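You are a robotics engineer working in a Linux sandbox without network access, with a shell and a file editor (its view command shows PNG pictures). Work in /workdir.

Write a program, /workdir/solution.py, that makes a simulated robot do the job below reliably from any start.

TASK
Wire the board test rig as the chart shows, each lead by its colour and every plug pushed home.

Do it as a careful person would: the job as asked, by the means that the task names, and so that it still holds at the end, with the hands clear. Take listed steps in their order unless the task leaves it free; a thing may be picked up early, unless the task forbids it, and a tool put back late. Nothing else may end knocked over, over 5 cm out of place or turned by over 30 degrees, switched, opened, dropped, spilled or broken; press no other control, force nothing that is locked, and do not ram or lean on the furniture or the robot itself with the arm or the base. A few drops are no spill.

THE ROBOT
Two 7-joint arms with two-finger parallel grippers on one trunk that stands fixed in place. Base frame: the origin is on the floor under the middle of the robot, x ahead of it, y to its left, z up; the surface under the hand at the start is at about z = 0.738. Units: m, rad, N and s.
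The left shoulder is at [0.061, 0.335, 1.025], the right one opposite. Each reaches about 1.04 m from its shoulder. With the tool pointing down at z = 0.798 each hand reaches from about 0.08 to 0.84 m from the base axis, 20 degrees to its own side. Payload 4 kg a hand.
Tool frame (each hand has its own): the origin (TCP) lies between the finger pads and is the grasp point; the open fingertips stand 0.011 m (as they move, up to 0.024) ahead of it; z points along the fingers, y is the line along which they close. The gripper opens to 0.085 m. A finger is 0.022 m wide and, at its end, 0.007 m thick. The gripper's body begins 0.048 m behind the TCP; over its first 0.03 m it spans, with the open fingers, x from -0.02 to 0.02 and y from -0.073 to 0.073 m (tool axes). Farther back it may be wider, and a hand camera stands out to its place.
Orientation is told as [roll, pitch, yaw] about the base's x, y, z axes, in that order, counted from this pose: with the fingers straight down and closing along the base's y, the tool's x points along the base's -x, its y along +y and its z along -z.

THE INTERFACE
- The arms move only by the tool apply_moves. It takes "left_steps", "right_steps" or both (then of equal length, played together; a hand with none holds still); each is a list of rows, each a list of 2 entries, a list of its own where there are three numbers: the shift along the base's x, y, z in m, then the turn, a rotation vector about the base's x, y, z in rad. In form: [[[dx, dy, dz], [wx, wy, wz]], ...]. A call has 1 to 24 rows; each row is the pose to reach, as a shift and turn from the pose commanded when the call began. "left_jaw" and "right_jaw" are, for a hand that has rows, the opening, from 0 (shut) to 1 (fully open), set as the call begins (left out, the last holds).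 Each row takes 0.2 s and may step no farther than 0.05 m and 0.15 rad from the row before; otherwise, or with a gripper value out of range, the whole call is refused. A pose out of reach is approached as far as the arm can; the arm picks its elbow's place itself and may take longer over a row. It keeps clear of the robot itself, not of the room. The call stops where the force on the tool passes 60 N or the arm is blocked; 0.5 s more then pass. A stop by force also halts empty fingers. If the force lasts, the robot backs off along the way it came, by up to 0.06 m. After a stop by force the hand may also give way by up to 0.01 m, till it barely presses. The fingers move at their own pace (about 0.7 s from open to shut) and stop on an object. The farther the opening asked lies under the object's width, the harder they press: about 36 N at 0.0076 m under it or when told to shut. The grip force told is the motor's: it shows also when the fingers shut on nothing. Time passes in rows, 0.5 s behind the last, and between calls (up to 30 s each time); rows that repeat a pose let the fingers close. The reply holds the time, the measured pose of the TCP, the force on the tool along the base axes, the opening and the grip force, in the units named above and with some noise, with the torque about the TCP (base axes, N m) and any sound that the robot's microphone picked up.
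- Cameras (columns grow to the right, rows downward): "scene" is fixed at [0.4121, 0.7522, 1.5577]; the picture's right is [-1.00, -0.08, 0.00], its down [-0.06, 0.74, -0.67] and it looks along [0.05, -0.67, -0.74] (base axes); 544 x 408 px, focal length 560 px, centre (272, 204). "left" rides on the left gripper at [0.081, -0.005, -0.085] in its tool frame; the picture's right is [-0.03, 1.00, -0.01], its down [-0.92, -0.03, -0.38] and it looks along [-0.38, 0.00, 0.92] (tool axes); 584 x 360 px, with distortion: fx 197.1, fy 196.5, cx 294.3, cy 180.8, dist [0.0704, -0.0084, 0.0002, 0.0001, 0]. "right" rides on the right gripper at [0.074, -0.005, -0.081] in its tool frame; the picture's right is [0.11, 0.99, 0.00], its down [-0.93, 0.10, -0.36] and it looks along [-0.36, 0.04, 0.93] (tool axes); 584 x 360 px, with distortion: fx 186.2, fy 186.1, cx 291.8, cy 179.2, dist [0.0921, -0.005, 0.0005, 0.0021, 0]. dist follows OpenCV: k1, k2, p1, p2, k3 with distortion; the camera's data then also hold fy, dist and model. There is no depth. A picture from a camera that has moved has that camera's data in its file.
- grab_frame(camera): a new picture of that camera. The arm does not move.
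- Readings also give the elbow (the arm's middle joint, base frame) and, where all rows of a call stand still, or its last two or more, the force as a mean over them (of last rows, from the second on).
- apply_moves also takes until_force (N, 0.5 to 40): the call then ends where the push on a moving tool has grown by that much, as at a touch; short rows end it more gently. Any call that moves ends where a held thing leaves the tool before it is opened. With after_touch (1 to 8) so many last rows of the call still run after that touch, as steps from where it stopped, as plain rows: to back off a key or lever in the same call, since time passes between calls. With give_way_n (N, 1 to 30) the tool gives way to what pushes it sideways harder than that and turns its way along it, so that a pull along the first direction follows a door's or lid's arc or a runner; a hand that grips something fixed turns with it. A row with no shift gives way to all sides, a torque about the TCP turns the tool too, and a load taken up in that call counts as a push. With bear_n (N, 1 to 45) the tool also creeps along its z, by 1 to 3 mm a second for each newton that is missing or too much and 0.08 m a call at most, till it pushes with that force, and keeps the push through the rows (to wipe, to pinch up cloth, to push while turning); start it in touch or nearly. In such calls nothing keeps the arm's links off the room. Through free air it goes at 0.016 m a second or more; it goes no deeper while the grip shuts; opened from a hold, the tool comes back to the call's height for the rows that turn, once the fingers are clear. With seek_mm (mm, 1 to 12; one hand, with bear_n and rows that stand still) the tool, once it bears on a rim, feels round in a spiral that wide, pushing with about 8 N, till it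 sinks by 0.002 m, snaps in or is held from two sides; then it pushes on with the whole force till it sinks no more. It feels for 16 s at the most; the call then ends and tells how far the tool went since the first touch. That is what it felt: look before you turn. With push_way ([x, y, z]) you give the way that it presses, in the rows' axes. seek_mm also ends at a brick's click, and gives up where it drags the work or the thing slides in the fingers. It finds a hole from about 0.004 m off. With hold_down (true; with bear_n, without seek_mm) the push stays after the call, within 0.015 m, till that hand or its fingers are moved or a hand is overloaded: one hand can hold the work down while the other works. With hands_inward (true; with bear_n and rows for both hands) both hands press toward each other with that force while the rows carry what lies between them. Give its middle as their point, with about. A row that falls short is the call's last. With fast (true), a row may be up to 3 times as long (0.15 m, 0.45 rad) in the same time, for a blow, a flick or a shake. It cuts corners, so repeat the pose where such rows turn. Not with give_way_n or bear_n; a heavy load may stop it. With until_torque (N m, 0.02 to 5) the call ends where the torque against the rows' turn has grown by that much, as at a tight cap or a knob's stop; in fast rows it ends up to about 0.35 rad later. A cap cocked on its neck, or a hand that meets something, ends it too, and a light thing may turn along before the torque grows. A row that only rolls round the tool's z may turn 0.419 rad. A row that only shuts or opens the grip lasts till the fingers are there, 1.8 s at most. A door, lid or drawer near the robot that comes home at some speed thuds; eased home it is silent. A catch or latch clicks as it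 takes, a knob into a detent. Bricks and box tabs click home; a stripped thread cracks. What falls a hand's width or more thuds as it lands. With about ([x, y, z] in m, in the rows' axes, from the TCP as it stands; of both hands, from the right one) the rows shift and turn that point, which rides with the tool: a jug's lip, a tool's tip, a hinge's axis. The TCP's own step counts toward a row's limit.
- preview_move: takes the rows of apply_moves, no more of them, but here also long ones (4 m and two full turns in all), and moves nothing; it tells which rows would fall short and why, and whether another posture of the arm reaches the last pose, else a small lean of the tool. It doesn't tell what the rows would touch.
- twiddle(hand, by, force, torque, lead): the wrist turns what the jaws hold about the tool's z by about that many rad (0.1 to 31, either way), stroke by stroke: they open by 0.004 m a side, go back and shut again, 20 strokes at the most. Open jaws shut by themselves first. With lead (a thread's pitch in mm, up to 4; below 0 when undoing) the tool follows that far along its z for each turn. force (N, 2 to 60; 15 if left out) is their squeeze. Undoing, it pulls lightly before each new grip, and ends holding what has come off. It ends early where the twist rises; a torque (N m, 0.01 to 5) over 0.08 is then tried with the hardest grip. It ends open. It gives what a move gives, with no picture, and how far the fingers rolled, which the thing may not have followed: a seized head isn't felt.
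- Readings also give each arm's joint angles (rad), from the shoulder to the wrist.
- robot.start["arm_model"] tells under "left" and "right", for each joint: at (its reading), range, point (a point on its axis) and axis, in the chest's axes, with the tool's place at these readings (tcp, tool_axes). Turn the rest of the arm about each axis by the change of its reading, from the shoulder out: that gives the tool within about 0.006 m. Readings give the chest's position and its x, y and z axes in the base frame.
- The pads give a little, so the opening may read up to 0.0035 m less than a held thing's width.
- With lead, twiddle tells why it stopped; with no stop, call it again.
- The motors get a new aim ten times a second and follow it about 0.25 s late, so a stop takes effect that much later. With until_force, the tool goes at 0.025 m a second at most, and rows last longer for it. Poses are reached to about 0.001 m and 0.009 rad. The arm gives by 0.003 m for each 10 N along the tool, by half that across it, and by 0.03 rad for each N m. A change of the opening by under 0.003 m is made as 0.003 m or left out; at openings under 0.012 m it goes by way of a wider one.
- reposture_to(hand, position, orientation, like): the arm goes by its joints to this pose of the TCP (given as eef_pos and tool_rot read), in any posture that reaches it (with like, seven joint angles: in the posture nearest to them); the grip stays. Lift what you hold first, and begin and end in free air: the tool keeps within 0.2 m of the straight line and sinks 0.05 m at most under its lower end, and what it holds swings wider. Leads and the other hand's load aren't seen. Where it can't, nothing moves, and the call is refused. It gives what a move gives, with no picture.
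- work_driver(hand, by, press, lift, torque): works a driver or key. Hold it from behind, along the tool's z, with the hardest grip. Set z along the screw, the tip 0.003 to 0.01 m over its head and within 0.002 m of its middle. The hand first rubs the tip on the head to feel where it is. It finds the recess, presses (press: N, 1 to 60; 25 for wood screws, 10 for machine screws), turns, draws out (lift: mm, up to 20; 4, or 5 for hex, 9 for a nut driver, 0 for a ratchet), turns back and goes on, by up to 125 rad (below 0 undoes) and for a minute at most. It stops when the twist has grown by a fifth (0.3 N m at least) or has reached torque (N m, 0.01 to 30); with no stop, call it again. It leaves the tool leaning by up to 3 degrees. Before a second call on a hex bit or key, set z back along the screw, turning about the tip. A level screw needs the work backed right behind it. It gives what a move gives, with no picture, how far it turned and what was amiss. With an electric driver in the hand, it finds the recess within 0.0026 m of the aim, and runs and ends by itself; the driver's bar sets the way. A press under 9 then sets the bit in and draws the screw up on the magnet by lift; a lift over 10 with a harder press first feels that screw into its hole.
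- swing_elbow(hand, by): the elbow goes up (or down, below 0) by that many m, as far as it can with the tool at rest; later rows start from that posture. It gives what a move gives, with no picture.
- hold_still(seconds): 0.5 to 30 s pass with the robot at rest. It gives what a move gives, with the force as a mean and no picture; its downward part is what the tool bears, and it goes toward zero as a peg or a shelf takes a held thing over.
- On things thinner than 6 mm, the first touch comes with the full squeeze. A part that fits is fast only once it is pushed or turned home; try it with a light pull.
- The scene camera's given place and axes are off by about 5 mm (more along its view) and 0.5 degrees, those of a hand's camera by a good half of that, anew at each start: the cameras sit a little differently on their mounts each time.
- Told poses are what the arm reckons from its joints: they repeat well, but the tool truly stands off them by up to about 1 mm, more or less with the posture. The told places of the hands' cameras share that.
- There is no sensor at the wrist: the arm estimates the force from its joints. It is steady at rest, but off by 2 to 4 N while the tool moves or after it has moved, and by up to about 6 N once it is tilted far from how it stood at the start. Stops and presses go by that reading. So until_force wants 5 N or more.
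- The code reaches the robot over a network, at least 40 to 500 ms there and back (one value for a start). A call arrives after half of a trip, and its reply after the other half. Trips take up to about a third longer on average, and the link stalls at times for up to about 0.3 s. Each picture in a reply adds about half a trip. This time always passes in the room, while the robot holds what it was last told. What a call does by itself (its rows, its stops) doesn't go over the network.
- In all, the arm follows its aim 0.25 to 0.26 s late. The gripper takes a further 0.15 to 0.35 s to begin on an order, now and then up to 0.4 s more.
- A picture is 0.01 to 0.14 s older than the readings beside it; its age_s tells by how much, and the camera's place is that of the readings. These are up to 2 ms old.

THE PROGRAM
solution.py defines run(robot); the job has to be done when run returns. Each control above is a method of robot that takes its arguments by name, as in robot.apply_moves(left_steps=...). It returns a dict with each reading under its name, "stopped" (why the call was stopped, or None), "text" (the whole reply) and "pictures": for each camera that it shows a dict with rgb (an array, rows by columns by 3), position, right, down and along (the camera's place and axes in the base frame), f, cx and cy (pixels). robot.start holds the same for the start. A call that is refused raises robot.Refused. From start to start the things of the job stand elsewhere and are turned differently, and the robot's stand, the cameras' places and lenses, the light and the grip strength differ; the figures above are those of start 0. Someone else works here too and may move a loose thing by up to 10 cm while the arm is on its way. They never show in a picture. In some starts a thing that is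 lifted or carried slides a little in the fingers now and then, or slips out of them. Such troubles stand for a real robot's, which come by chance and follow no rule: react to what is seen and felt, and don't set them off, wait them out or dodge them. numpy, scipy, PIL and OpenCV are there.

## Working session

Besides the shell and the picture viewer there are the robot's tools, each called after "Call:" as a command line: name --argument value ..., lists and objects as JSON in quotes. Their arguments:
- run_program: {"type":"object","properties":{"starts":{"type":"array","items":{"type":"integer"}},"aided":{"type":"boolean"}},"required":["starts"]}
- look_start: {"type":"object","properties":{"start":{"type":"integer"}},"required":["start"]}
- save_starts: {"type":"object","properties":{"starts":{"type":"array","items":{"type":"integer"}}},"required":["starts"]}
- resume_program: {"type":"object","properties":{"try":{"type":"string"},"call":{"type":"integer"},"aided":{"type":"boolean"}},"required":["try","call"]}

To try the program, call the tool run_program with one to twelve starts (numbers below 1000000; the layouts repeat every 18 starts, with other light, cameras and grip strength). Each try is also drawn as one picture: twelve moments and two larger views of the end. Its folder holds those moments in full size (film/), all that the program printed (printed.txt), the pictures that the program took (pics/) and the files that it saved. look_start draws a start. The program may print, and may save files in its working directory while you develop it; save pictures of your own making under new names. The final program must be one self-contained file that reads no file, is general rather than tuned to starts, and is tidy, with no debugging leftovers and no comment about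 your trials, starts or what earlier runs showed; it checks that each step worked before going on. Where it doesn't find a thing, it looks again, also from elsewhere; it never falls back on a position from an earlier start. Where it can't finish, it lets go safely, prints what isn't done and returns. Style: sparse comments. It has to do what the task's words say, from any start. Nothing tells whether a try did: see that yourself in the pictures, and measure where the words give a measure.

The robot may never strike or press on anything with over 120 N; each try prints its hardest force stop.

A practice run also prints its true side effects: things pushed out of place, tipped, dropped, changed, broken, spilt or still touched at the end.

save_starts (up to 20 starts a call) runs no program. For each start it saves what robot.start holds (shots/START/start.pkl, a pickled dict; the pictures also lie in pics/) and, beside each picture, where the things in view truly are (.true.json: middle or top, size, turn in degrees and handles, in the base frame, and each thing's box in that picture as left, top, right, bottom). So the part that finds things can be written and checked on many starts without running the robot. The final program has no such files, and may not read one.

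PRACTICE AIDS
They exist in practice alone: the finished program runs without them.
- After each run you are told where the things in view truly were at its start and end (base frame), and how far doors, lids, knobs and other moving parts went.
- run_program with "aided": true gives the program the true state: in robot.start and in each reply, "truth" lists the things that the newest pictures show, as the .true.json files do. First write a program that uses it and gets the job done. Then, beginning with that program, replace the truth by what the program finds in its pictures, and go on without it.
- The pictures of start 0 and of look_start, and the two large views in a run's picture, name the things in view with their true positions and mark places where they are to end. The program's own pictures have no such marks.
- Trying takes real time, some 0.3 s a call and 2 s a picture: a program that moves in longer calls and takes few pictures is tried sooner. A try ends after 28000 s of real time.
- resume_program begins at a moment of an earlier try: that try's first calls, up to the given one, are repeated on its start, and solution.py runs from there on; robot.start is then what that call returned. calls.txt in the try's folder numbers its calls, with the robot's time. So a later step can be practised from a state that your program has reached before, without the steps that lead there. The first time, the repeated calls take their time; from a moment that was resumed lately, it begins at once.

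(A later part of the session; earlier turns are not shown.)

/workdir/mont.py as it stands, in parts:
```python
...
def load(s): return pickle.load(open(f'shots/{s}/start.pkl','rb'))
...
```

View /workdir/tmp/left0.png

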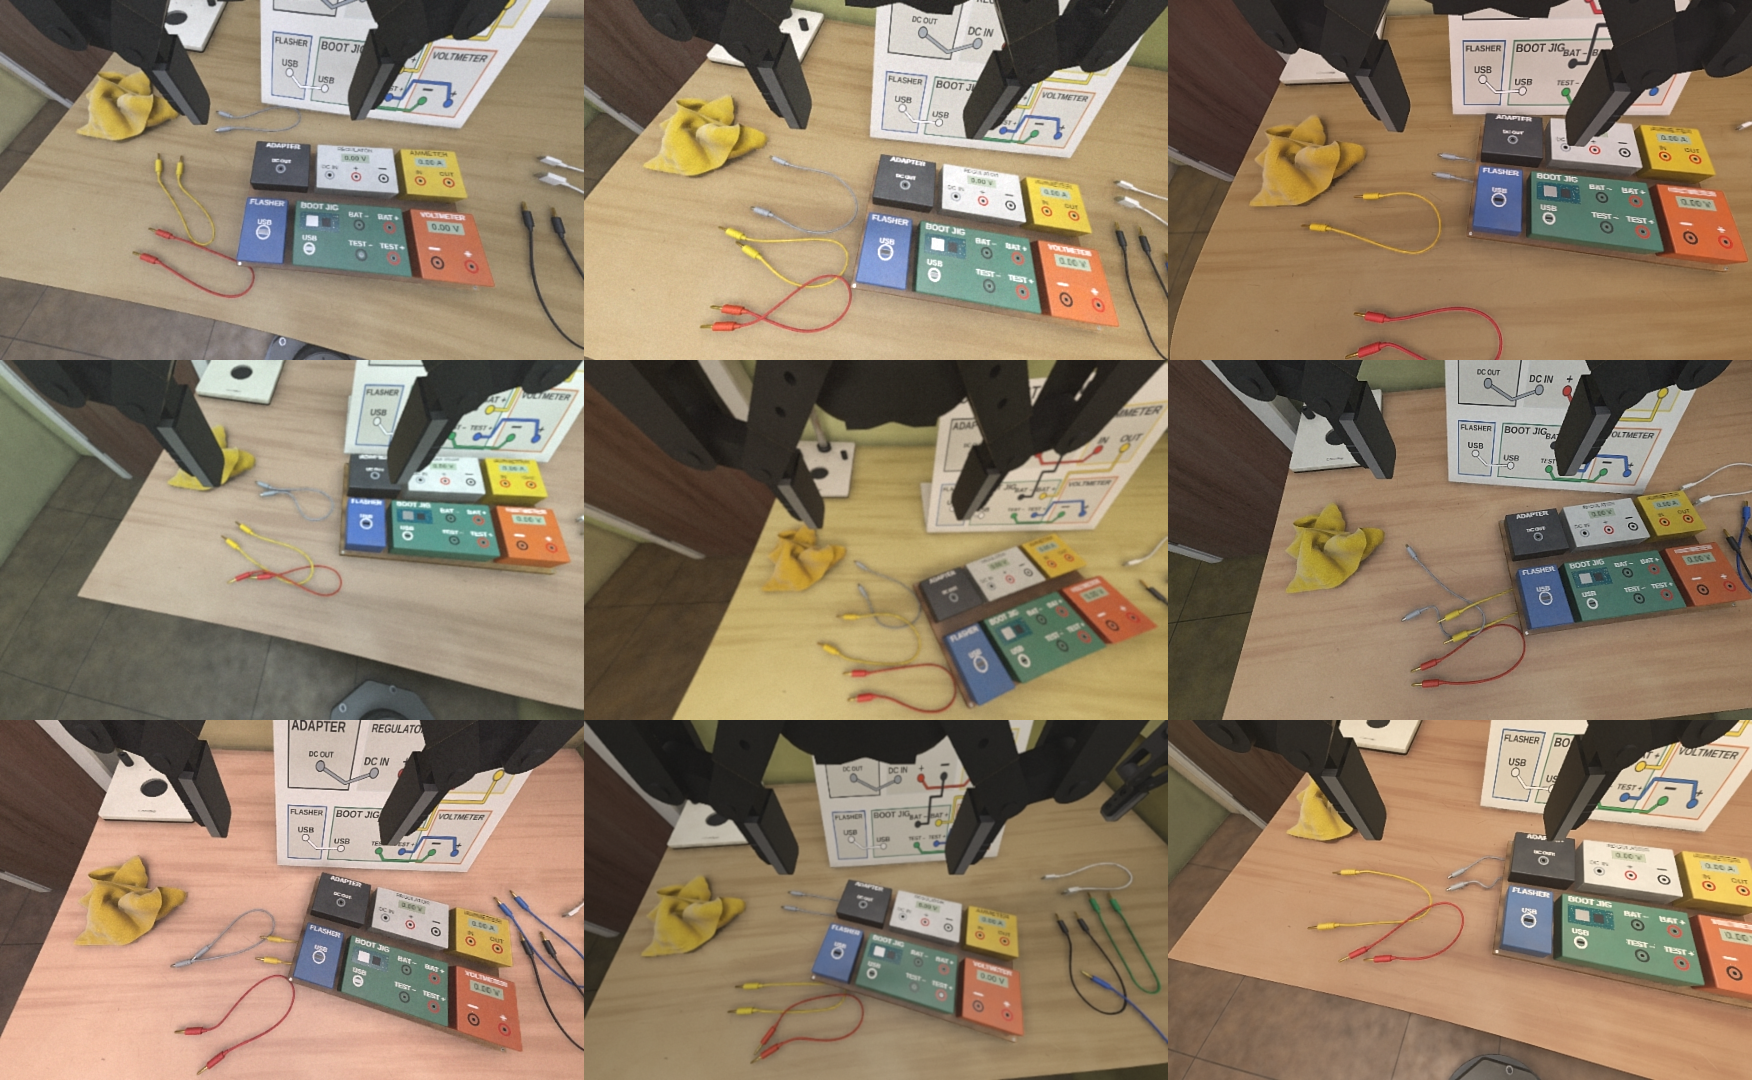

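View /workdir/tmp/right1.png

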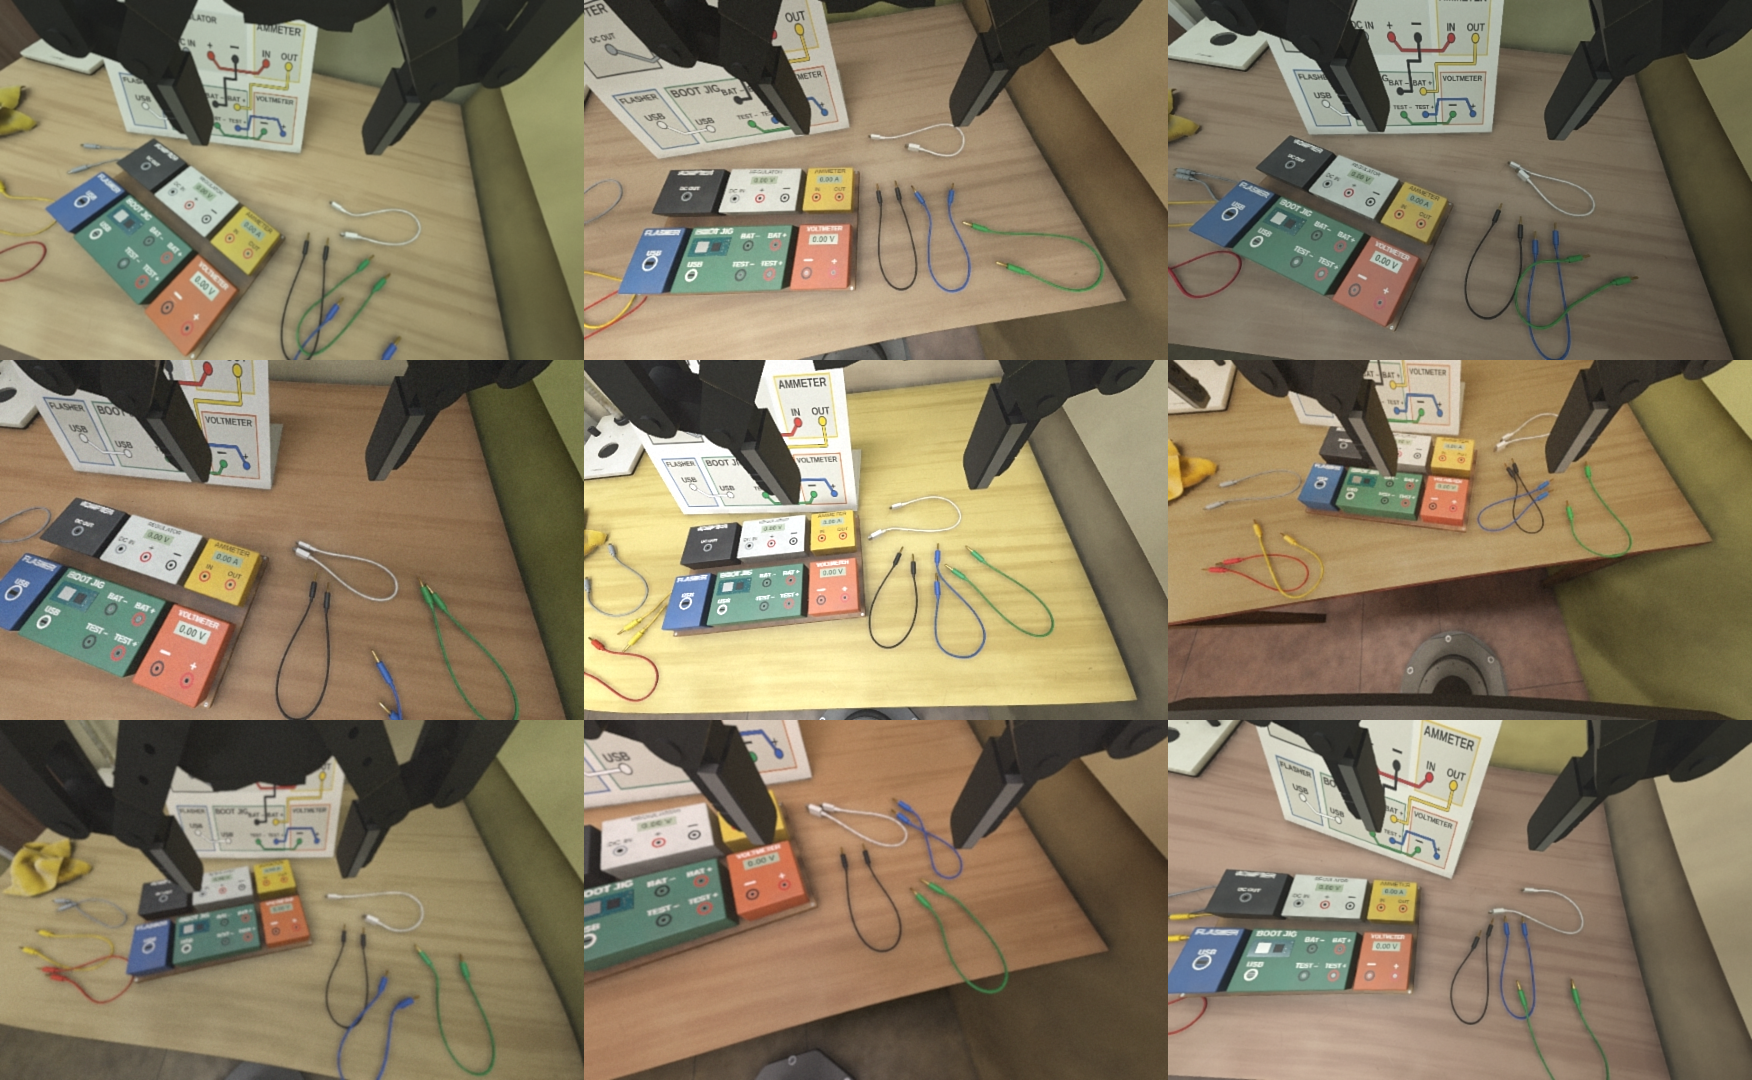

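```bash
cd /workdir
cat > solution.py <<'E'
import numpy as np, pickle, time
from scipy.spatial.transform import Rotation as Rot
R0=np.diag([-1.,1,-1])
def run(robot):
    st=robot.start
    print([m for m in dir(robot) if not m.startswith('_')])
    log=[]
    def pose(h): return np.array(st[h+'_eef_pos']), Rot.from_euler('xyz',st[h+'_tool_rot']).as_matrix()@R0
    def go(h,p,R,jaw=None):
        nonlocal st
        p0,Ra=pose(h)
        d=np.array(p)-p0; w=Rot.from_matrix(R@Ra.T).as_rotvec()
        n=int(max(np.linalg.norm(d)/0.04,np.linalg.norm(w)/0.12))+1
        rows=[[list(d*(i+1)/n),list(w*(i+1)/n)] for i in range(n)]
        kw={h+'_steps':rows}
        if jaw is not None: kw[h+'_jaw']=jaw
        t=time.time()
        st=robot.apply_moves(**kw)
        print('move',time.time()-t,st['stopped'],list(st['pictures']),st['clock'],st[h+'_eef_pos'],st[h+'_tool_rot'])
    def pic(c):
        t=time.time()
        r=robot.grab_frame(camera=c)
        print('pic',time.time()-t,list(r.keys()))
        print([t['name'] for t in r['truth']] if isinstance(r.get('truth'),list) else r.get('truth'))
        log.append(r)
    Ry=lambda a:Rot.from_euler('y',a,degrees=True).as_matrix()
    go('right',[0.55,-0.3,0.82],Ry(25)@R0);pic('right')
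    print(st['text'])
    go('right',[0.5,-0.3,0.79],Ry(25)@R0);pic('right')
    go('right',[0.5,-0.35,1.0],R0)
    go('left',[0.56,0.0,0.92],Ry(25)@R0);pic('left')
    go('left',[0.52,0.08,0.82],Ry(25)@R0);pic('left')
    go('left',[0.52,-0.08,0.82],Ry(25)@R0);pic('left')
    go('left',[0.61,-0.08,0.82],Ry(15)@R0);pic('left')
    go('left',[0.61,0.08,0.82],Ry(15)@R0);pic('left')
    go('left',[0.52,0.33,0.82],Ry(25)@R0)
    go('left',[0.50,0.33,0.78],Ry(25)@R0);pic('left')
    go('left',[0.50,0.33,0.88],Ry(25)@R0,0.1);pic('left');pic('scene')
    pickle.dump(log,open('log.pkl','wb'))
E
```

```text
(no output)
```

Call:
run_program --starts '[0]' --aided true

```text
start 0: the program ran to its end; ended at 25 s after 21 calls; force stops 0; side effects: none; picture: runs/002_start0/film.png
truly, at the start (base frame, m): grey test lead middle [0.74, 0.143, 0.74]; grey barrel plug middle [0.714, 0.243, 0.743], turned 8.0 degrees; grey barrel plug middle [0.756, 0.246, 0.743], turned -24.0 degrees; red test lead middle [0.442, 0.235, 0.74]; red banana plug middle [0.465, 0.342, 0.743], turned -21.0 degrees; red banana plug middle [0.503, 0.327, 0.743], turned 159.0 degrees; yellow test lead middle [0.542, 0.289, 0.74]; yellow banana plug middle [0.638, 0.359, 0.743], turned 102.0 degrees; yellow banana plug middle [0.631, 0.317, 0.742], turned -90.0 degrees; black test lead middle [0.407, -0.288, 0.74]; black banana plug middle [0.517, -0.289, 0.743], turned -104.0 degrees; black banana plug middle [0.506, -0.328, 0.743], turned 76.0 degrees; blue test lead middle [0.412, -0.465, 0.744]; blue banana plug middle [0.486, -0.409, 0.743], turned -60.0 degrees; blue banana plug middle [0.541, -0.472, 0.743], turned 140.0 degrees; green test lead middle [0.319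, -0.481, 0.74]
truly, at the end (base frame, m): grey test lead middle [0.74, 0.143, 0.74]; grey barrel plug middle [0.714, 0.243, 0.743], turned 8.0 degrees; grey barrel plug middle [0.756, 0.246, 0.743], turned -24.0 degrees; red test lead middle [0.442, 0.235, 0.74]; red banana plug middle [0.465, 0.342, 0.743], turned -21.0 degrees; red banana plug middle [0.503, 0.327, 0.743], turned 159.0 degrees; yellow test lead middle [0.542, 0.289, 0.74]; yellow banana plug middle [0.638, 0.359, 0.743], turned 102.0 degrees; yellow banana plug middle [0.631, 0.317, 0.742], turned -90.0 degrees; black test lead middle [0.407, -0.288, 0.74]; black banana plug middle [0.517, -0.289, 0.743], turned -104.0 degrees; black banana plug middle [0.506, -0.328, 0.743], turned 76.0 degrees; blue test lead middle [0.412, -0.465, 0.744]; blue banana plug middle [0.486, -0.409, 0.743], turned -60.0 degrees; blue banana plug middle [0.541, -0.472, 0.743], turned 140.0 degrees; green test lead middle [0.319, -0.481, 0.74]
lug', 'black test lead', 'black banana plug', 'black banana plug', 'blue test lead', 'blue banana plug', 'blue banana plug', 'green test lead']
move 1.2542533874511719 None [] 14.8 [0.5517, -0.0801, 0.8198] [0.0, 0.374, 0.002]
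pic 3.2830045223236084 ['stopped', 'text', 'taken', 'truth', 'pictures']
['grey test lead', 'grey barrel plug', 'grey barrel plug', 'red test lead', 'red banana plug', 'red banana plug', 'yellow test lead', 'yellow banana plug', 'yellow banana plug', 'black test lead', 'black banana plug', 'black banana plug', 'blue test lead', 'blue banana plug', 'blue banana plug', 'green test lead']
move 1.5997507572174072 None [] 17.3 [0.61, 0.0804, 0.8215] [-0.004, 0.265, -0.002]
pic 1.3465399742126465 ['stopped', 'text', 'taken', 'truth', 'pictures']
['grey test lead', 'grey barrel plug', 'grey barrel plug', 'red test lead', 'red banana plug', 'red banana plug', 'yellow test lead', 'yellow banana plug', 'yellow banana plug', 'black test lead', 'black banana plug', 'black banana plug', 'blue test lead', 'blue banana plug', 'blue banana plug', 'green test lead']
move 1.8857924938201904 None [] 20.2 [0.5203, 0.3301, 0.8187] [0.0, 0.433, 0.0]
move 1.4057543277740479 None [] 21.4 [0.4998, 0.3299, 0.7805] [0.002, 0.435, 0.0]
pic 1.9485447406768799 ['stopped', 'text', 'taken', 'truth', 'pictures']
['grey test lead', 'grey barrel plug', 'grey barrel plug', 'red test lead', 'red banana plug', 'red banana plug', 'yellow test lead', 'yellow banana plug', 'yellow banana plug', 'black test lead', 'black banana plug', 'black banana plug', 'blue test lead', 'blue banana plug', 'blue banana plug', 'green test lead']
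move 1.3006820678710938 None [] 23.5 [0.4994, 0.3294, 0.8795] [0.0, 0.437, -0.002]
pic 4.204163312911987 ['stopped', 'text', 'taken', 'truth', 'pictures']
['grey test lead', 'grey barrel plug', 'grey barrel plug', 'red test lead', 'red banana plug', 'red banana plug', 'yellow test lead', 'yellow banana plug', 'yellow banana plug', 'black test lead', 'black banana plug', 'black banana plug', 'blue test lead', 'blue banana plug', 'blue banana plug', 'green test lead']
pic 2.5932414531707764 ['stopped', 'text', 'taken', 'truth', 'pictures']
['grey test lead', 'grey barrel plug', 'grey barrel plug', 'red test lead', 'red banana plug', 'red banana plug', 'yellow test lead', 'yellow banana plug', 'yellow banana plug', 'black test lead', 'black banana plug', 'black banana plug', 'blue test lead', 'blue banana plug', 'blue banana plug', 'green test lead']
```

```bash
cd /workdir; ls runs/002_start0 runs/002_start0/pics; grep -v "grey test" runs/002_start0/printed.txt; cat runs/002_start0/calls.txt | cut -c1-200 | head; cat > vw.py <<'E'
import sys,cv2,numpy as np,glob
# usage: vw.py out cols scale files...
out,cols,sc=sys.argv[1],int(sys.argv[2]),float(sys.argv[3])
ims=[]
for f in sys.argv[4:]:
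    im=cv2.imread(f)
    if 'left' in f or 'right' in f: im=im[::-1,::-1]
    im=cv2.resize(im,None,fx=sc,fy=sc,interpolation=cv2.INTER_CUBIC if sc>1 else cv2.INTER_AREA)
    cv2.putText(im,f.split('/')[-1][:-4],(3,12),0,0.45,(255,0,255),1)
    ims.append(im)
H=max(i.shape[0] for i in ims);W=max(i.shape[1] for i in ims)
ims=[cv2.copyMakeBorder(i,0,H-i.shape[0],0,W-i.shape[1],0) for i in ims]
while len(ims)%cols: ims.append(np.zeros_like(ims[0]))
cv2.imwrite(out,np.vstack([np.hstack(ims[i:i+cols]) for i in range(0,len(ims),cols)]))
E
python3 vw.py tmp/a.png 3 1.1 $(ls runs/002_start0/pics/*.png | grep -v 000_ | grep -v scene)
```

```text
runs/002_start0:
calls.txt
film
film.png
log.pkl
pics
printed.txt
solution.py

runs/002_start0/pics:
000_left.json
000_left.png
000_right.json
000_right.png
000_scene.json
000_scene.png
002_right.json
002_right.png
004_right.json
004_right.png
008_left.json
008_left.png
010_left.json
010_left.png
013_left.json
013_left.png
015_left.json
015_left.png
017_left.json
017_left.png
021_left.json
021_left.png
023_left.json
023_left.png
024_scene.json
024_scene.png
['Refused', 'start']
move 1.2031841278076172 None [] 1.7 [0.5502, -0.2996, 0.8194] [-0.004, 0.436, 0.001]
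pic 0.9459660053253174 ['stopped', 'text', 'taken', 'truth', 'pictures']
clock: 1.7
left_eef_pos: [0.5326, 0.1083, 1.0095]
left_tool_rot: [-0.002, -0.002, 0.0]
left_wrist_force: [-0.3, -0.3, 1.5]
left_wrist_torque: [-0.06, -0.13, -0.04]
left_width: 0.0851
left_grasp_force: 0.0
left_joint angles: [0.162, 0.586, -0.497, 1.241, 0.272, 1.379, 2.501]
left_elbow: [0.2879, 0.299, 1.3769]
right_eef_pos: [0.5502, -0.2996, 0.8194]
right_tool_rot: [-0.004, 0.436, 0.001]
right_wrist_force: [0.9, 1.6, -1.9]
right_wrist_torque: [-0.11, 0.19, -0.06]
right_width: 0.0851
right_grasp_force: 0.0
right_joint angles: [0.424, 1.115, 0.899, 1.138, -0.656, 1.642, -2.738]
right_elbow: [0.409, -0.1811, 1.206]
right joints allow a turn about the tool's z of: [0.524, -6.283]
chest position: [0.0001, -0.0001, 1.0249]
chest axes: [[1.0, 0.0, 0.0], [0.0, 1.0, 0.0], [0.0, 0.0, 1.0]]
move 1.4536914825439453 None [] 3.5 [0.4996, -0.3003, 0.7911] [0.009, 0.435, 0.006]
pic 1.4433238506317139 ['stopped', 'text', 'taken', 'truth', 'pictures']
move 1.6416239738464355 None [] 6.0 [0.5, -0.3507, 0.9997] [0.0, -0.002, -0.005]
move 2.0629329681396484 None [] 8.1 [0.5582, 0.0004, 0.9184] [-0.003, 0.431, 0.0]
pic 1.3189234733581543 ['stopped', 'text', 'taken', 'truth', 'pictures']
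move 1.447498083114624 None [] 10.4 [0.5217, 0.0801, 0.8217] [0.003, 0.441, 0.002]
pic 2.4544997215270996 ['stopped', 'text', 'taken', 'truth', 'pictures']
move 1.469304084777832 None [] 12.7 [0.5199, -0.0798, 0.8189] [0.002, 0.433, 0.002]
pic 3.7474803924560547 ['stopped', 'text', 'taken', 'truth', 'pictures']
move 1.2542533874511719 None [] 14.8 [0.5517, -0.0801, 0.8198] [0.0, 0.374, 0.002]
pic 3.2830045223236084 ['stopped', 'text', 'taken', 'truth', 'pictures']
move 1.5997507572174072 None [] 17.3 [0.61, 0.0804, 0.8215] [-0.004, 0.265, -0.002]
pic 1.3465399742126465 ['stopped', 'text', 'taken', 'truth', 'pictures']
move 1.8857924938201904 None [] 20.2 [0.5203, 0.3301, 0.8187] [0.0, 0.433, 0.0]
move 1.4057543277740479 None [] 21.4 [0.4998, 0.3299, 0.7805] [0.002, 0.435, 0.0]
pic 1.9485447406768799 ['stopped', 'text', 'taken', 'truth', 'pictures']
move 1.3006820678710938 None [] 23.5 [0.4994, 0.3294, 0.8795] [0.0, 0.437, -0.002]
pic 4.204163312911987 ['stopped', 'text', 'taken', 'truth', 'pictures']
pic 2.5932414531707764 ['stopped', 'text', 'taken', 'truth', 'pictures']
1 1.7 s apply_moves
2 2.0 s grab_frame
3 3.5 s apply_moves
4 3.8 s grab_frame
5 6.0 s apply_moves
6 8.1 s apply_moves
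7 8.4 s grab_frame
8 10.4 s apply_moves
9 10.7 s grab_frame
10 12.7 s apply_moves
```

View /workdir/tmp/a.png

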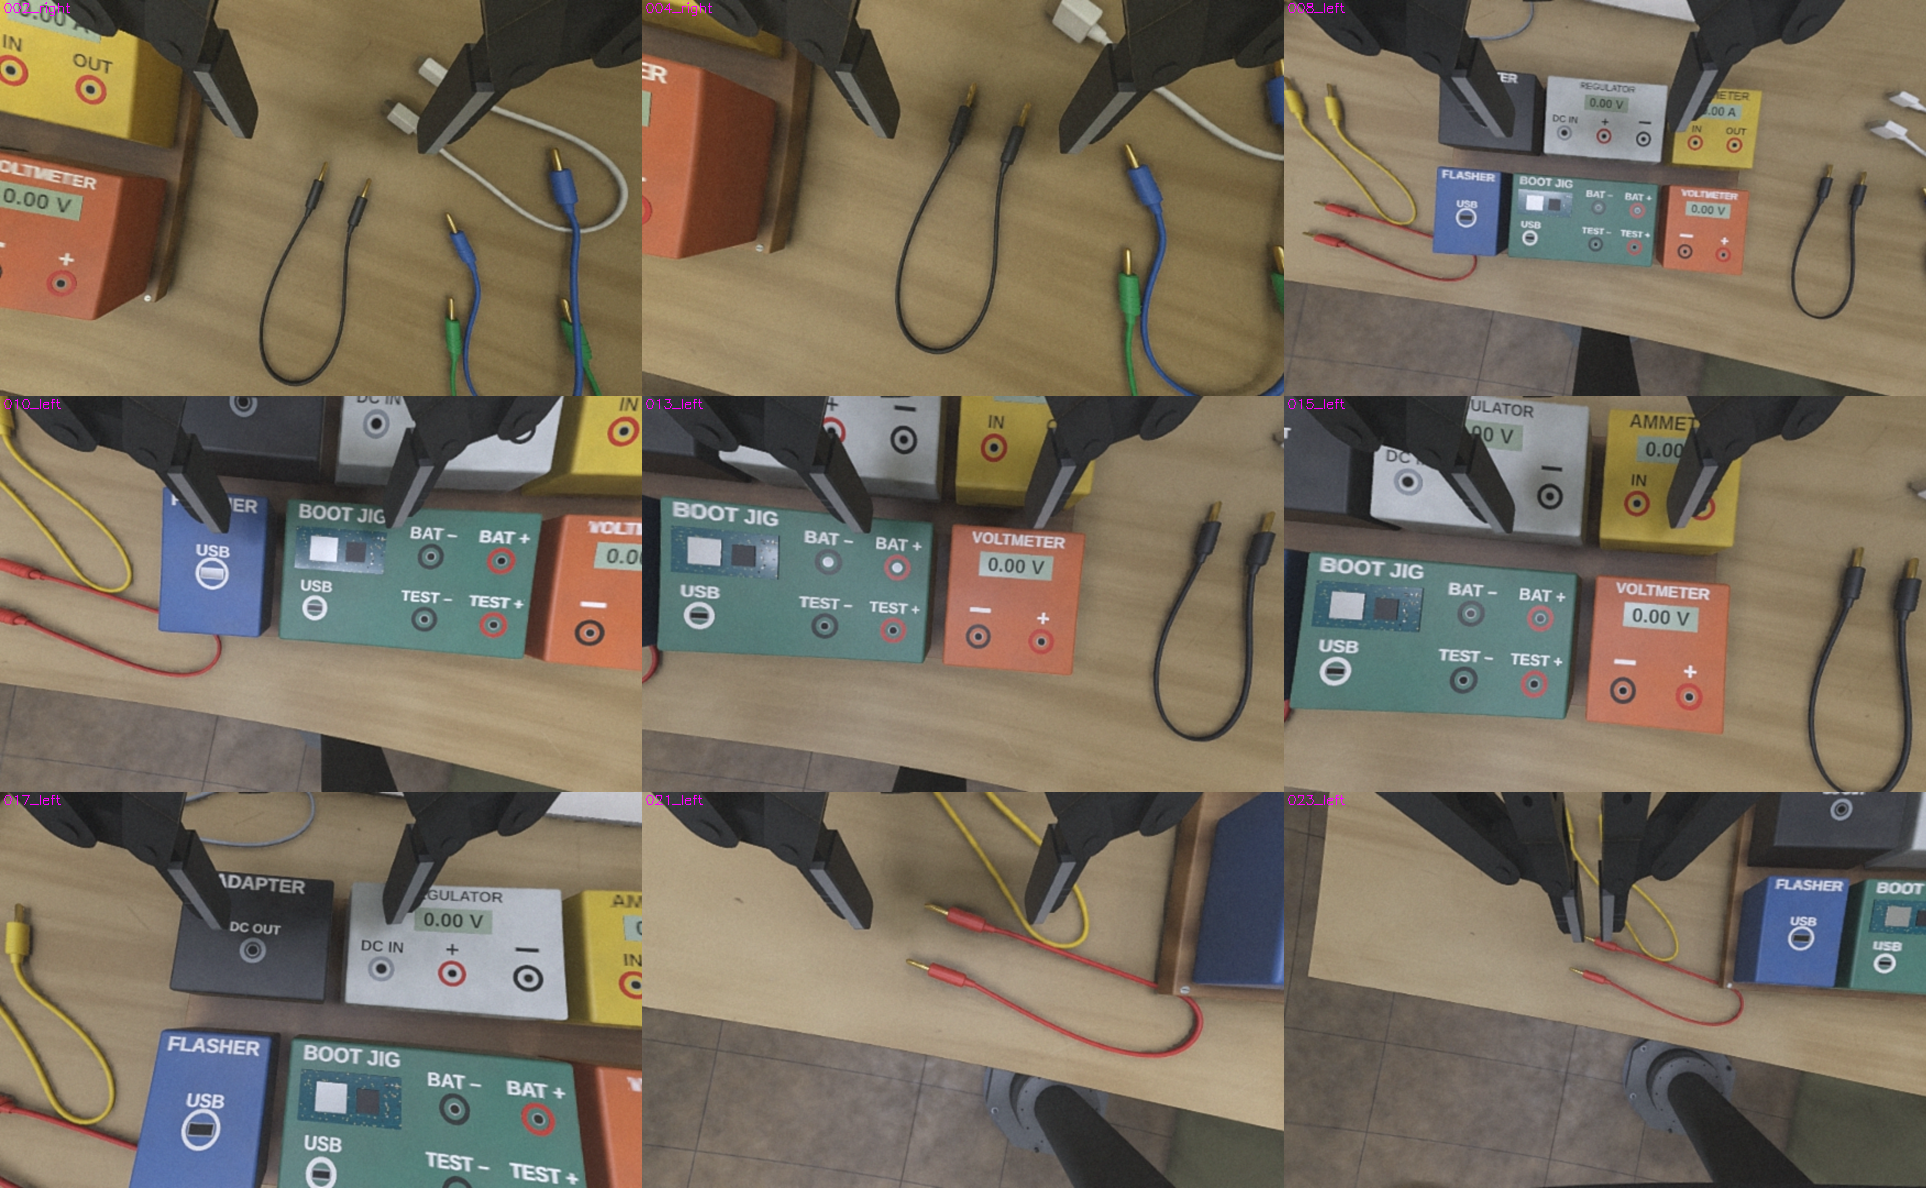

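```bash
cd /workdir; cat > crop.py <<'E'
import sys,cv2,numpy as np
# crop.py out cols scale file:x,y,w,h ... (coordinates in the upright (180 deg turned) picture for hand cameras)
out,cols,sc=sys.argv[1],int(sys.argv[2]),float(sys.argv[3])
ims=[]
for a in sys.argv[4:]:
    f,b=a.split(':'); x,y,w,h=map(int,b.split(','))
    im=cv2.imread(f)
    if 'left' in f or 'right' in f: im=im[::-1,::-1]
    im=cv2.resize(im[y:y+h,x:x+w],None,fx=sc,fy=sc,interpolation=cv2.INTER_CUBIC)
    cv2.putText(im,f.split('/')[-1][:-4],(3,12),0,0.45,(255,0,255),1)
    ims.append(im)
H=max(i.shape[0] for i in ims);W=max(i.shape[1] for i in ims)
ims=[cv2.copyMakeBorder(i,0,H-i.shape[0],0,W-i.shape[1],0) for i in ims]
while len(ims)%cols: ims.append(np.zeros_like(ims[0]))
cv2.imwrite(out,np.vstack([np.hstack(ims[i:i+cols]) for i in range(0,len(ims),cols)]))
E
P=runs/002_start0/pics
python3 crop.py tmp/a.png 3 5 $P/002_right.png:335,45,90,80 $P/004_right.png:350,0,90,80 $P/004_right.png:410,120,90,80 $P/021_left.png:235,95,90,80 $P/017_left.png:140,265,90,80 $P/015_left.png:5,210,90,80
python3 -c "
import pickle
L=pickle.load(open('runs/002_start0/log.pkl','rb'))
print(L[0]['text'], L[0]['taken']); print(L[0]['truth'][10]); print({k:v for k,v in L[0]['pictures']['right'].items() if k!='rgb'})"
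```

```text
taken 
{'name': 'black banana plug', 'centre': [0.517, -0.289, 0.743], 'size': [0.01, 0.01, 0.043], 'yaw': -104.0, 'tilt': 90, 'foot_top_z': [0.738, 0.747]}
{'position': array([ 0.5175, -0.3047,  0.9234]), 'right': array([-0.1028,  0.9935,  0.048 ]), 'down': array([ 0.9926,  0.1056, -0.0604]), 'along': array([-0.0651,  0.0415, -0.997 ]), 'f': 186.2, 'cx': 291.8, 'cy': 179.2, 'fy': 186.1, 'dist': array([ 0.0921, -0.005 ,  0.0005,  0.0021,  0.    ]), 'model': 'radial', 'age_s': 0.043}
```

View /workdir/tmp/a.png

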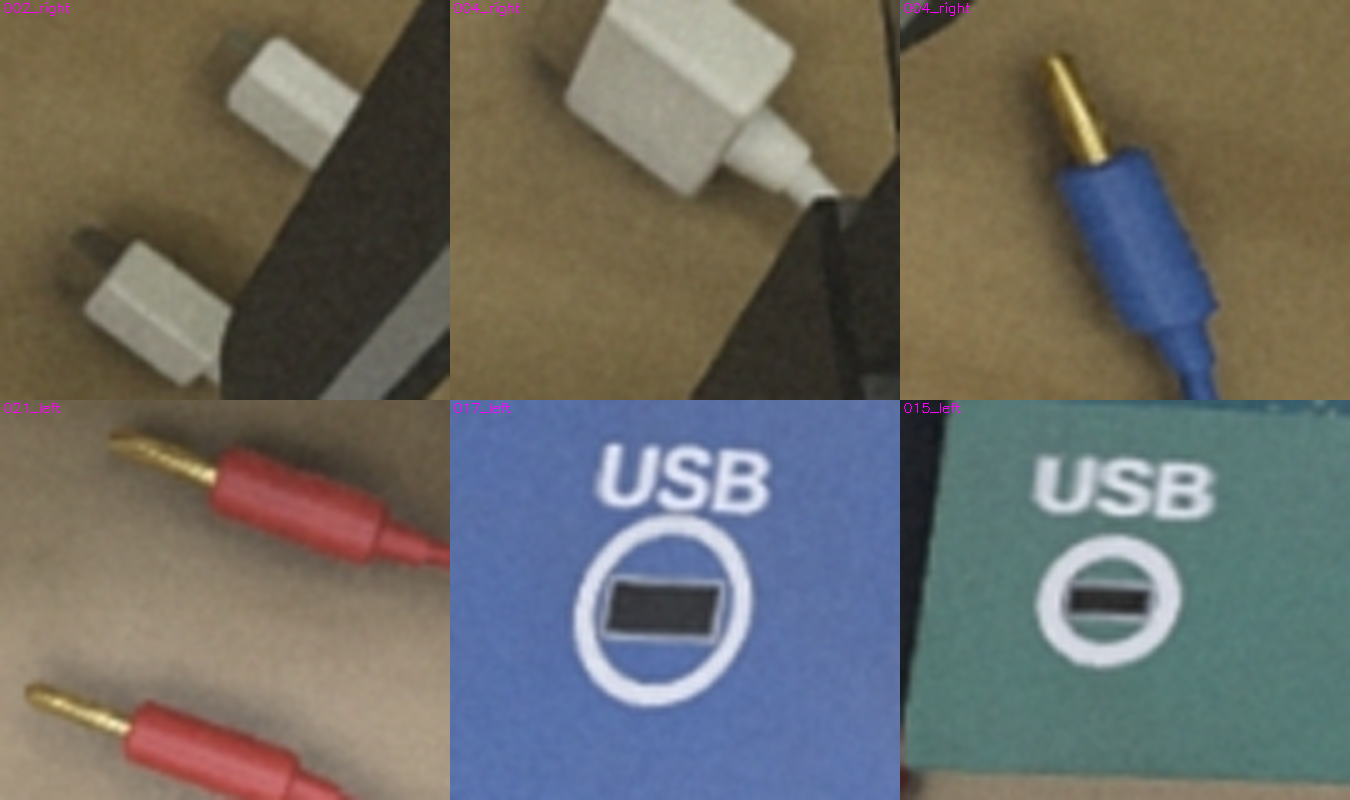

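```bash
cd /workdir; mkdir -p src; cat > src/a_geom.py <<'E'
import cv2
import numpy as np
from scipy import ndimage
from scipy.optimize import least_squares, minimize
from scipy.spatial.transform import Rotation

DOWN = np.diag([-1.0, 1.0, -1.0])
UP = np.array([0.0, 0.0, 1.0])
HANDS = ("left", "right")


def unit(v):
    v = np.asarray(v, float)
    return v / max(np.linalg.norm(v), 1e-12)


def rot(vec):
    return cv2.Rodrigues(np.asarray(vec, float))[0]


def rot_z(angle):
    return rot([0, 0, angle])


def rot_y(angle):
    return rot([0, angle, 0])


def rotvec(matrix):
    return Rotation.from_matrix(matrix).as_rotvec()


def wrap(angle):
    return (angle + np.pi) % (2 * np.pi) - np.pi


class View:
    """A picture with its camera's pose and lens."""

    def __init__(self, data):
        self.rgb = np.ascontiguousarray(data["rgb"])
        self.pos = np.array(data["position"], float)
        u, _, vt = np.linalg.svd(np.column_stack([data["right"], data["down"], data["along"]]))
        self.axes = u @ vt
        self.f = np.array([data["f"], data.get("fy", data["f"])], float)
        self.c = np.array([data["cx"], data["cy"]], float)
        self.dist = np.array(data.get("dist", np.zeros(5)), float)

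    def project(self, points):
        q = (np.asarray(points, float) - self.pos) @ self.axes
        z = np.maximum(q[..., 2], 1e-4)
        x, y = q[..., 0] / z, q[..., 1] / z
        r2 = np.minimum(x * x + y * y, 3.2)
        k1, k2, p1, p2, k3 = self.dist
        gain = 1 + r2 * (k1 + r2 * (k2 + r2 * k3))
        u = x * gain + 2 * p1 * x * y + p2 * (r2 + 2 * x * x)
        v = y * gain + p1 * (r2 + 2 * y * y) + 2 * p2 * x * y
        return np.stack([u, v], -1) * self.f + self.c

    def rays(self, pixels):
        pixels = np.asarray(pixels, float)
        matrix = np.array([[self.f[0], 0, self.c[0]], [0, self.f[1], self.c[1]], [0, 0, 1]])
        flat = cv2.undistortPointsIter(pixels.reshape(-1, 1, 2), matrix, self.dist, None, None,
                                       (cv2.TERM_CRITERIA_COUNT, 20, 0))[:, 0]
        rays = np.column_stack([flat, np.ones(len(flat))]) @ self.axes.T
        rays /= np.linalg.norm(rays, axis=1, keepdims=True)
        return rays.reshape(pixels.shape[:-1] + (3,))

    def on_plane(self, pixels, z):
        rays = self.rays(pixels)
        return self.pos + rays * ((z - self.pos[2]) / np.minimum(rays[..., 2:], -1e-6))

    def sample(self, points, image=None):
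        """The picture's values at a grid of points in the room, and where it shows them."""
        image = self.rgb if image is None else image
        uv = np.clip(self.project(points), -9, 9999).astype(np.float32)
        h, w = image.shape[:2]
        seen = (uv[..., 0] >= 0) & (uv[..., 0] <= w - 1) & (uv[..., 1] >= 0) & (uv[..., 1] <= h - 1)
        return cv2.remap(image, uv, None, cv2.INTER_LINEAR, borderMode=cv2.BORDER_REPLICATE), seen
E
cat > t1.py <<'E'
import sys; sys.path.insert(0,'src')
from a_geom import *
import pickle
L=pickle.load(open('runs/002_start0/log.pkl','rb'))
V=[View(list(l['pictures'].values())[0]) for l in L]
# hand-picked approx socket pixel positions in montage
def px(i,X,Y):
    x=(X-642*(i%3))/1.1; y=(Y-396*(i//3))/1.1
    return np.array([583-x,359-y])
obs={'usbA':[(2,1466,218),(3,212,573),(6,201,1130),(8,1801,938)],
'usbC':[(2,1530,238),(3,314,607),(4,699,616),(5,1335,671),(6,321,1174)],
'bat-':[(2,1599,208),(3,431,556),(4,828,562),(5,1471,614),(6,454,1109)],
'bat+':[(2,1637,210),(3,501,561),(4,897,567),(5,1540,618),(6,538,1119)],
't-':[(2,1596,244),(3,424,619),(4,824,626),(5,1463,680)],
't+':[(2,1634,247),(3,493,625),(4,893,630),(5,1534,684)],
'v-':[(2,1685,251),(3,590,632),(4,978,636),(5,1623,691)],
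'v+':[(2,1723,255),(4,1041,641),(5,1689,696)],
'in':[(2,1695,143),(3,623,431),(4,994,447),(5,1636,503)],
'r-':[(2,1643,139),(4,904,440),(5,1550,496),(6,528,978)],
'r+':[(2,1604,136),(6,452,973)],
'dcin':[(2,1564,133),(3,376,424),(5,1408,482),(6,381,969)],
'dcout':[(3,243,402),(6,253,950),(8,1757,809)]}
for k,o in obs.items():
    r=least_squares(lambda p:np.concatenate([V[i].project(p)-px(i,X,Y) for i,X,Y in o]),[0.5,0,0.78])
    print(k,r.x.round(4),np.abs(r.fun).max().round(1))
E
python3 t1.py
```

```text
usbA [0.493  0.1441 0.7857] 0.9
usbC [0.4676 0.0767 0.7852] 0.9
bat- [ 0.4994 -0.0014  0.7853] 0.9
bat+ [ 0.4949 -0.0451  0.7856] 0.6
t- [0.4577 0.0032 0.7856] 0.9
t+ [ 0.4529 -0.0405  0.7852] 0.2
v- [ 0.4471 -0.0973  0.7856] 0.7
v+ [ 0.4423 -0.1395  0.7846] 0.6
in [ 0.5685 -0.1101  0.7851] 0.8
r- [ 0.5744 -0.0539  0.7853] 1.1
r+ [ 0.5797 -0.0105  0.7848] 0.9
dcin [0.5837 0.0339 0.7851] 0.7
dcout [0.6367 0.1369 0.7258] 16.9
```

```bash
cd /workdir; cat > t2.py <<'E'
import sys; sys.path.insert(0,'src')
from a_geom import *
import pickle
L=pickle.load(open('runs/002_start0/log.pkl','rb'))
V=[View(list(l['pictures'].values())[0]) for l in L]
yaw=-np.arctan2(0.5837-0.5685,0.0339+0.1101)
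print(np.degrees(yaw))
o=np.array([0.54,0.0,0.7853])
res=0.0003
u=np.arange(-0.14,0.14,res)[::-1]; v=np.arange(-0.22,0.22,res)[::-1]
U,W=np.meshgrid(u,v,indexing='ij')
P=np.stack([U,W,0*U],-1)@rot_z(yaw).T+o
acc=0;ws=0
for i in [2,3,4,5,6]:
    im,ok=V[i].sample(P)
    uv=V[i].project(P)
    fing=(uv[...,1]>232)&((uv[...,0]<245)|(uv[...,0]>365))
    w=ok*~fing/np.linalg.norm(P-V[i].pos,axis=-1)**8
    acc=acc+im*w[...,None]; ws=ws+w
im=(acc/np.maximum(ws,1e-9)[...,None]).astype(np.uint8)[...,::-1].copy()
for a in np.arange(-0.12,0.13,0.02):
    y=int((0.14-a)/res); cv2.line(im,(0,y),(12,y),(255,0,255)); cv2.putText(im,'%d'%round(a*1000),(14,y+4),0,0.4,(255,0,255))
for a in np.arange(-0.2,0.21,0.02):
    x=int((0.22-a)/res); cv2.line(im,(x,0),(x,12),(255,0,255)); cv2.putText(im,'%d'%round(a*1000),(x-10,24),0,0.4,(255,0,255))
cv2.imwrite('tmp/a.png',im)
E
python3 t2.py
```

```text
-6.025575008366675
```

View /workdir/tmp/a.png

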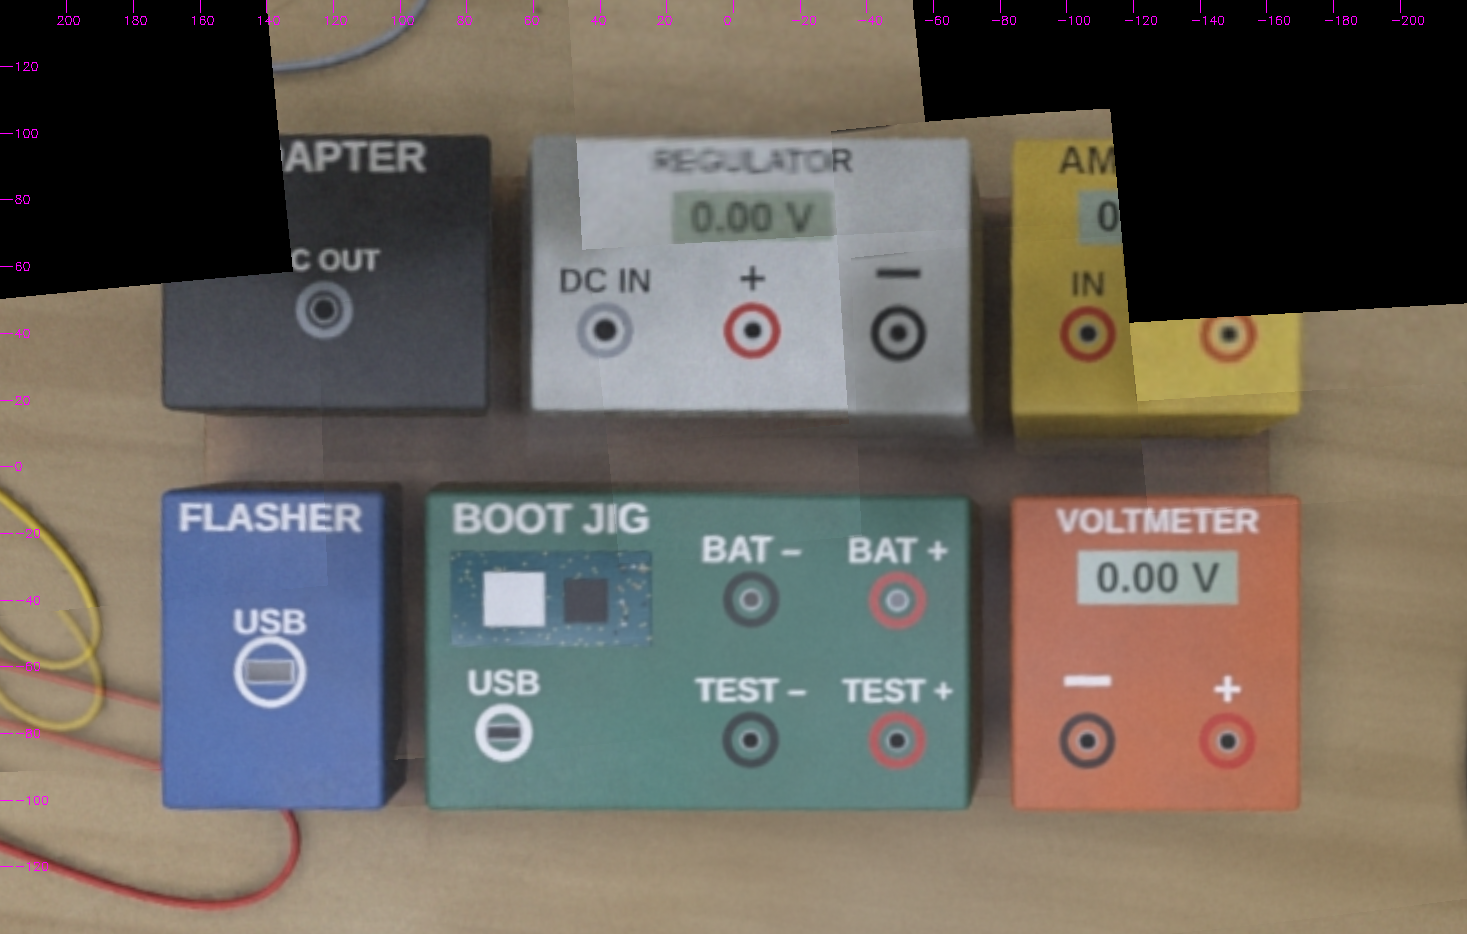

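```bash
cd /workdir
cat > build.sh <<'E'
#!/bin/bash
# build.sh file... : concatenates into solution.py
python3 - "$@" <<'P'
import sys,re
parts=[]
for f in sys.argv[1:]:
    t=open(f).read()
    t=re.sub(r'^from [a-z]_\w+ import \*\n','',t,flags=re.M).strip('\n')
    parts.append(t)
open('/workdir/solution.py','w').write('\n\n\n'.join(parts)+'\n')
P
python3 -m py_compile /workdir/solution.py
E
chmod +x build.sh; mkdir -p exp; cat > exp/base.py <<'E'
from a_geom import *
import pickle,time
np.set_printoptions(precision=4,suppress=True,linewidth=200)
D=np.radians
def tool(yaw,pitch): return rot_z(yaw)@rot_y(pitch)@DOWN
class X:
    def __init__(s,robot):
        s.r=robot; s.st=robot.start; s.log=[]
        if 'left_eef_pos' not in s.st: s.st=robot.hold_still(seconds=0.5)
    def pose(s,h): return np.array(s.st[h+'_eef_pos']), Rotation.from_euler('xyz',s.st[h+'_tool_rot']).as_matrix()@DOWN
    def yp(s,h):
        M=s.pose(h)[1]@DOWN
        yaw=np.arctan2(-M[0,1],M[1,1]); M=rot_z(-yaw)@M
        guess=2.6-s.st[h+'_joint angles'][6]*(1 if h=='left' else -1)
        return guess+wrap(yaw-guess),np.arctan2(M[0,2],M[2,2])
    def show(s,h,tag=''):
        st=s.st
        extra=[l for l in st['text'].split('\n') if not l.startswith(('left_','right_','chest','clock'))]
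        print(tag,h,st['clock'],st['stopped'],st[h+'_eef_pos'],np.degrees(s.yp(h)).round(1),'F',st[h+'_wrist_force'],'w',st[h+'_width'],st[h+'_grasp_force'],extra)
    def go(s,h,p,yaw=None,pitch=None,jaw=None,v=0.03,**kw):
        p0,R0=s.pose(h); y0,t0=s.yp(h)
        yaw=y0 if yaw is None else yaw; pitch=t0 if pitch is None else pitch
        d=np.array(p)-p0
        n=int(max(np.linalg.norm(d)/v,np.hypot(yaw-y0,pitch-t0)/0.12))+1
        P=[(p0+d*f,tool(y0+(yaw-y0)*f,t0+(pitch-t0)*f)) for f in np.arange(1,n+1)/n]
        for i in range(0,n,24):
            p0,R0=s.pose(h)
            k=dict(kw); k[h+'_steps']=[[list(q-p0),list(rotvec(R@R0.T))] for q,R in P[i:i+24]]
            if jaw is not None: k[h+'_jaw']=jaw/0.085
            s.st=s.r.apply_moves(**k)
            if s.st['stopped']: break
        s.show(h,'go err %s'%((s.pose(h)[0]-p)*1000).round(1))
    def shift(s,h,d,n=1,jaw=None,**kw):
        kw[h+'_steps']=[[list(np.array(d,float)*(i+1)/n),[0,0,0]] for i in range(n)]
        if jaw is not None: kw[h+'_jaw']=jaw/0.085
        s.st=s.r.apply_moves(**kw); s.show(h,'shift')
    def jaw(s,h,w): s.shift(h,[0,0,0],1,w)
    def pic(s,*cs):
        for c in cs:
            r=s.r.grab_frame(camera=c); r['state']={k:v for k,v in s.st.items() if k!='pictures'}; s.log.append(r)
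        return r
    def truth(s,name):
        s.st=s.r.hold_still(seconds=0.5)
        T=[t for t in s.st['truth'] if name in t['name']]
        for t in T: print('   T',t['name'],t['centre'],t.get('yaw'),t.get('tilt'),t.get('foot_top_z'),t.get('top_z'))
        return T
    def save(s): pickle.dump(s.log,open('log.pkl','wb'))
E
cat > exp/e1.py <<'E'
def run(robot):
    x=X(robot); h='right'
    c=np.array([0.517,-0.289,0.7428]); a=rot_z(D(-14))[:,0]
    g=c-a*0.009
    yaw=D(166); th=D(45)
    R=tool(yaw,th)
    gt=np.array([-0.008,0,0.0205])   # grip point in the tool
    x.go(h,[0.5,-0.3,0.9],yaw,th,jaw=0.025)
    x.go('left',[0.52,-0.08,0.86],D(90),D(60)); 
    x.go(h,g-R@gt+UP*0.02,yaw,th)
    x.go(h,g-R@gt+UP*0.02,yaw,th)
    x.go(h,g-R@gt+UP*0.02,yaw,th)
    x.pic('right','left')
    x.shift(h,[0,0,-0.03],15,until_force=6)
    x.pic('right','left')
    x.shift(h,[0,0,0.002],1)
    x.jaw(h,0)
    x.truth('black')
    x.pic('right','left')
    x.shift(h,[0,0,0.12],6)
    x.truth('black')
    x.pic('right','left','scene')
    x.go('left',[0.5,0.1,0.95],D(90),D(70))
    x.go(h,[0.47,-0.28,0.9],D(60),th-D(90))
    x.truth('black')
    x.pic('right','left','scene')
    x.save()
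E
./build.sh src/a_geom.py exp/base.py exp/e1.py
```

```text
(no output)
```

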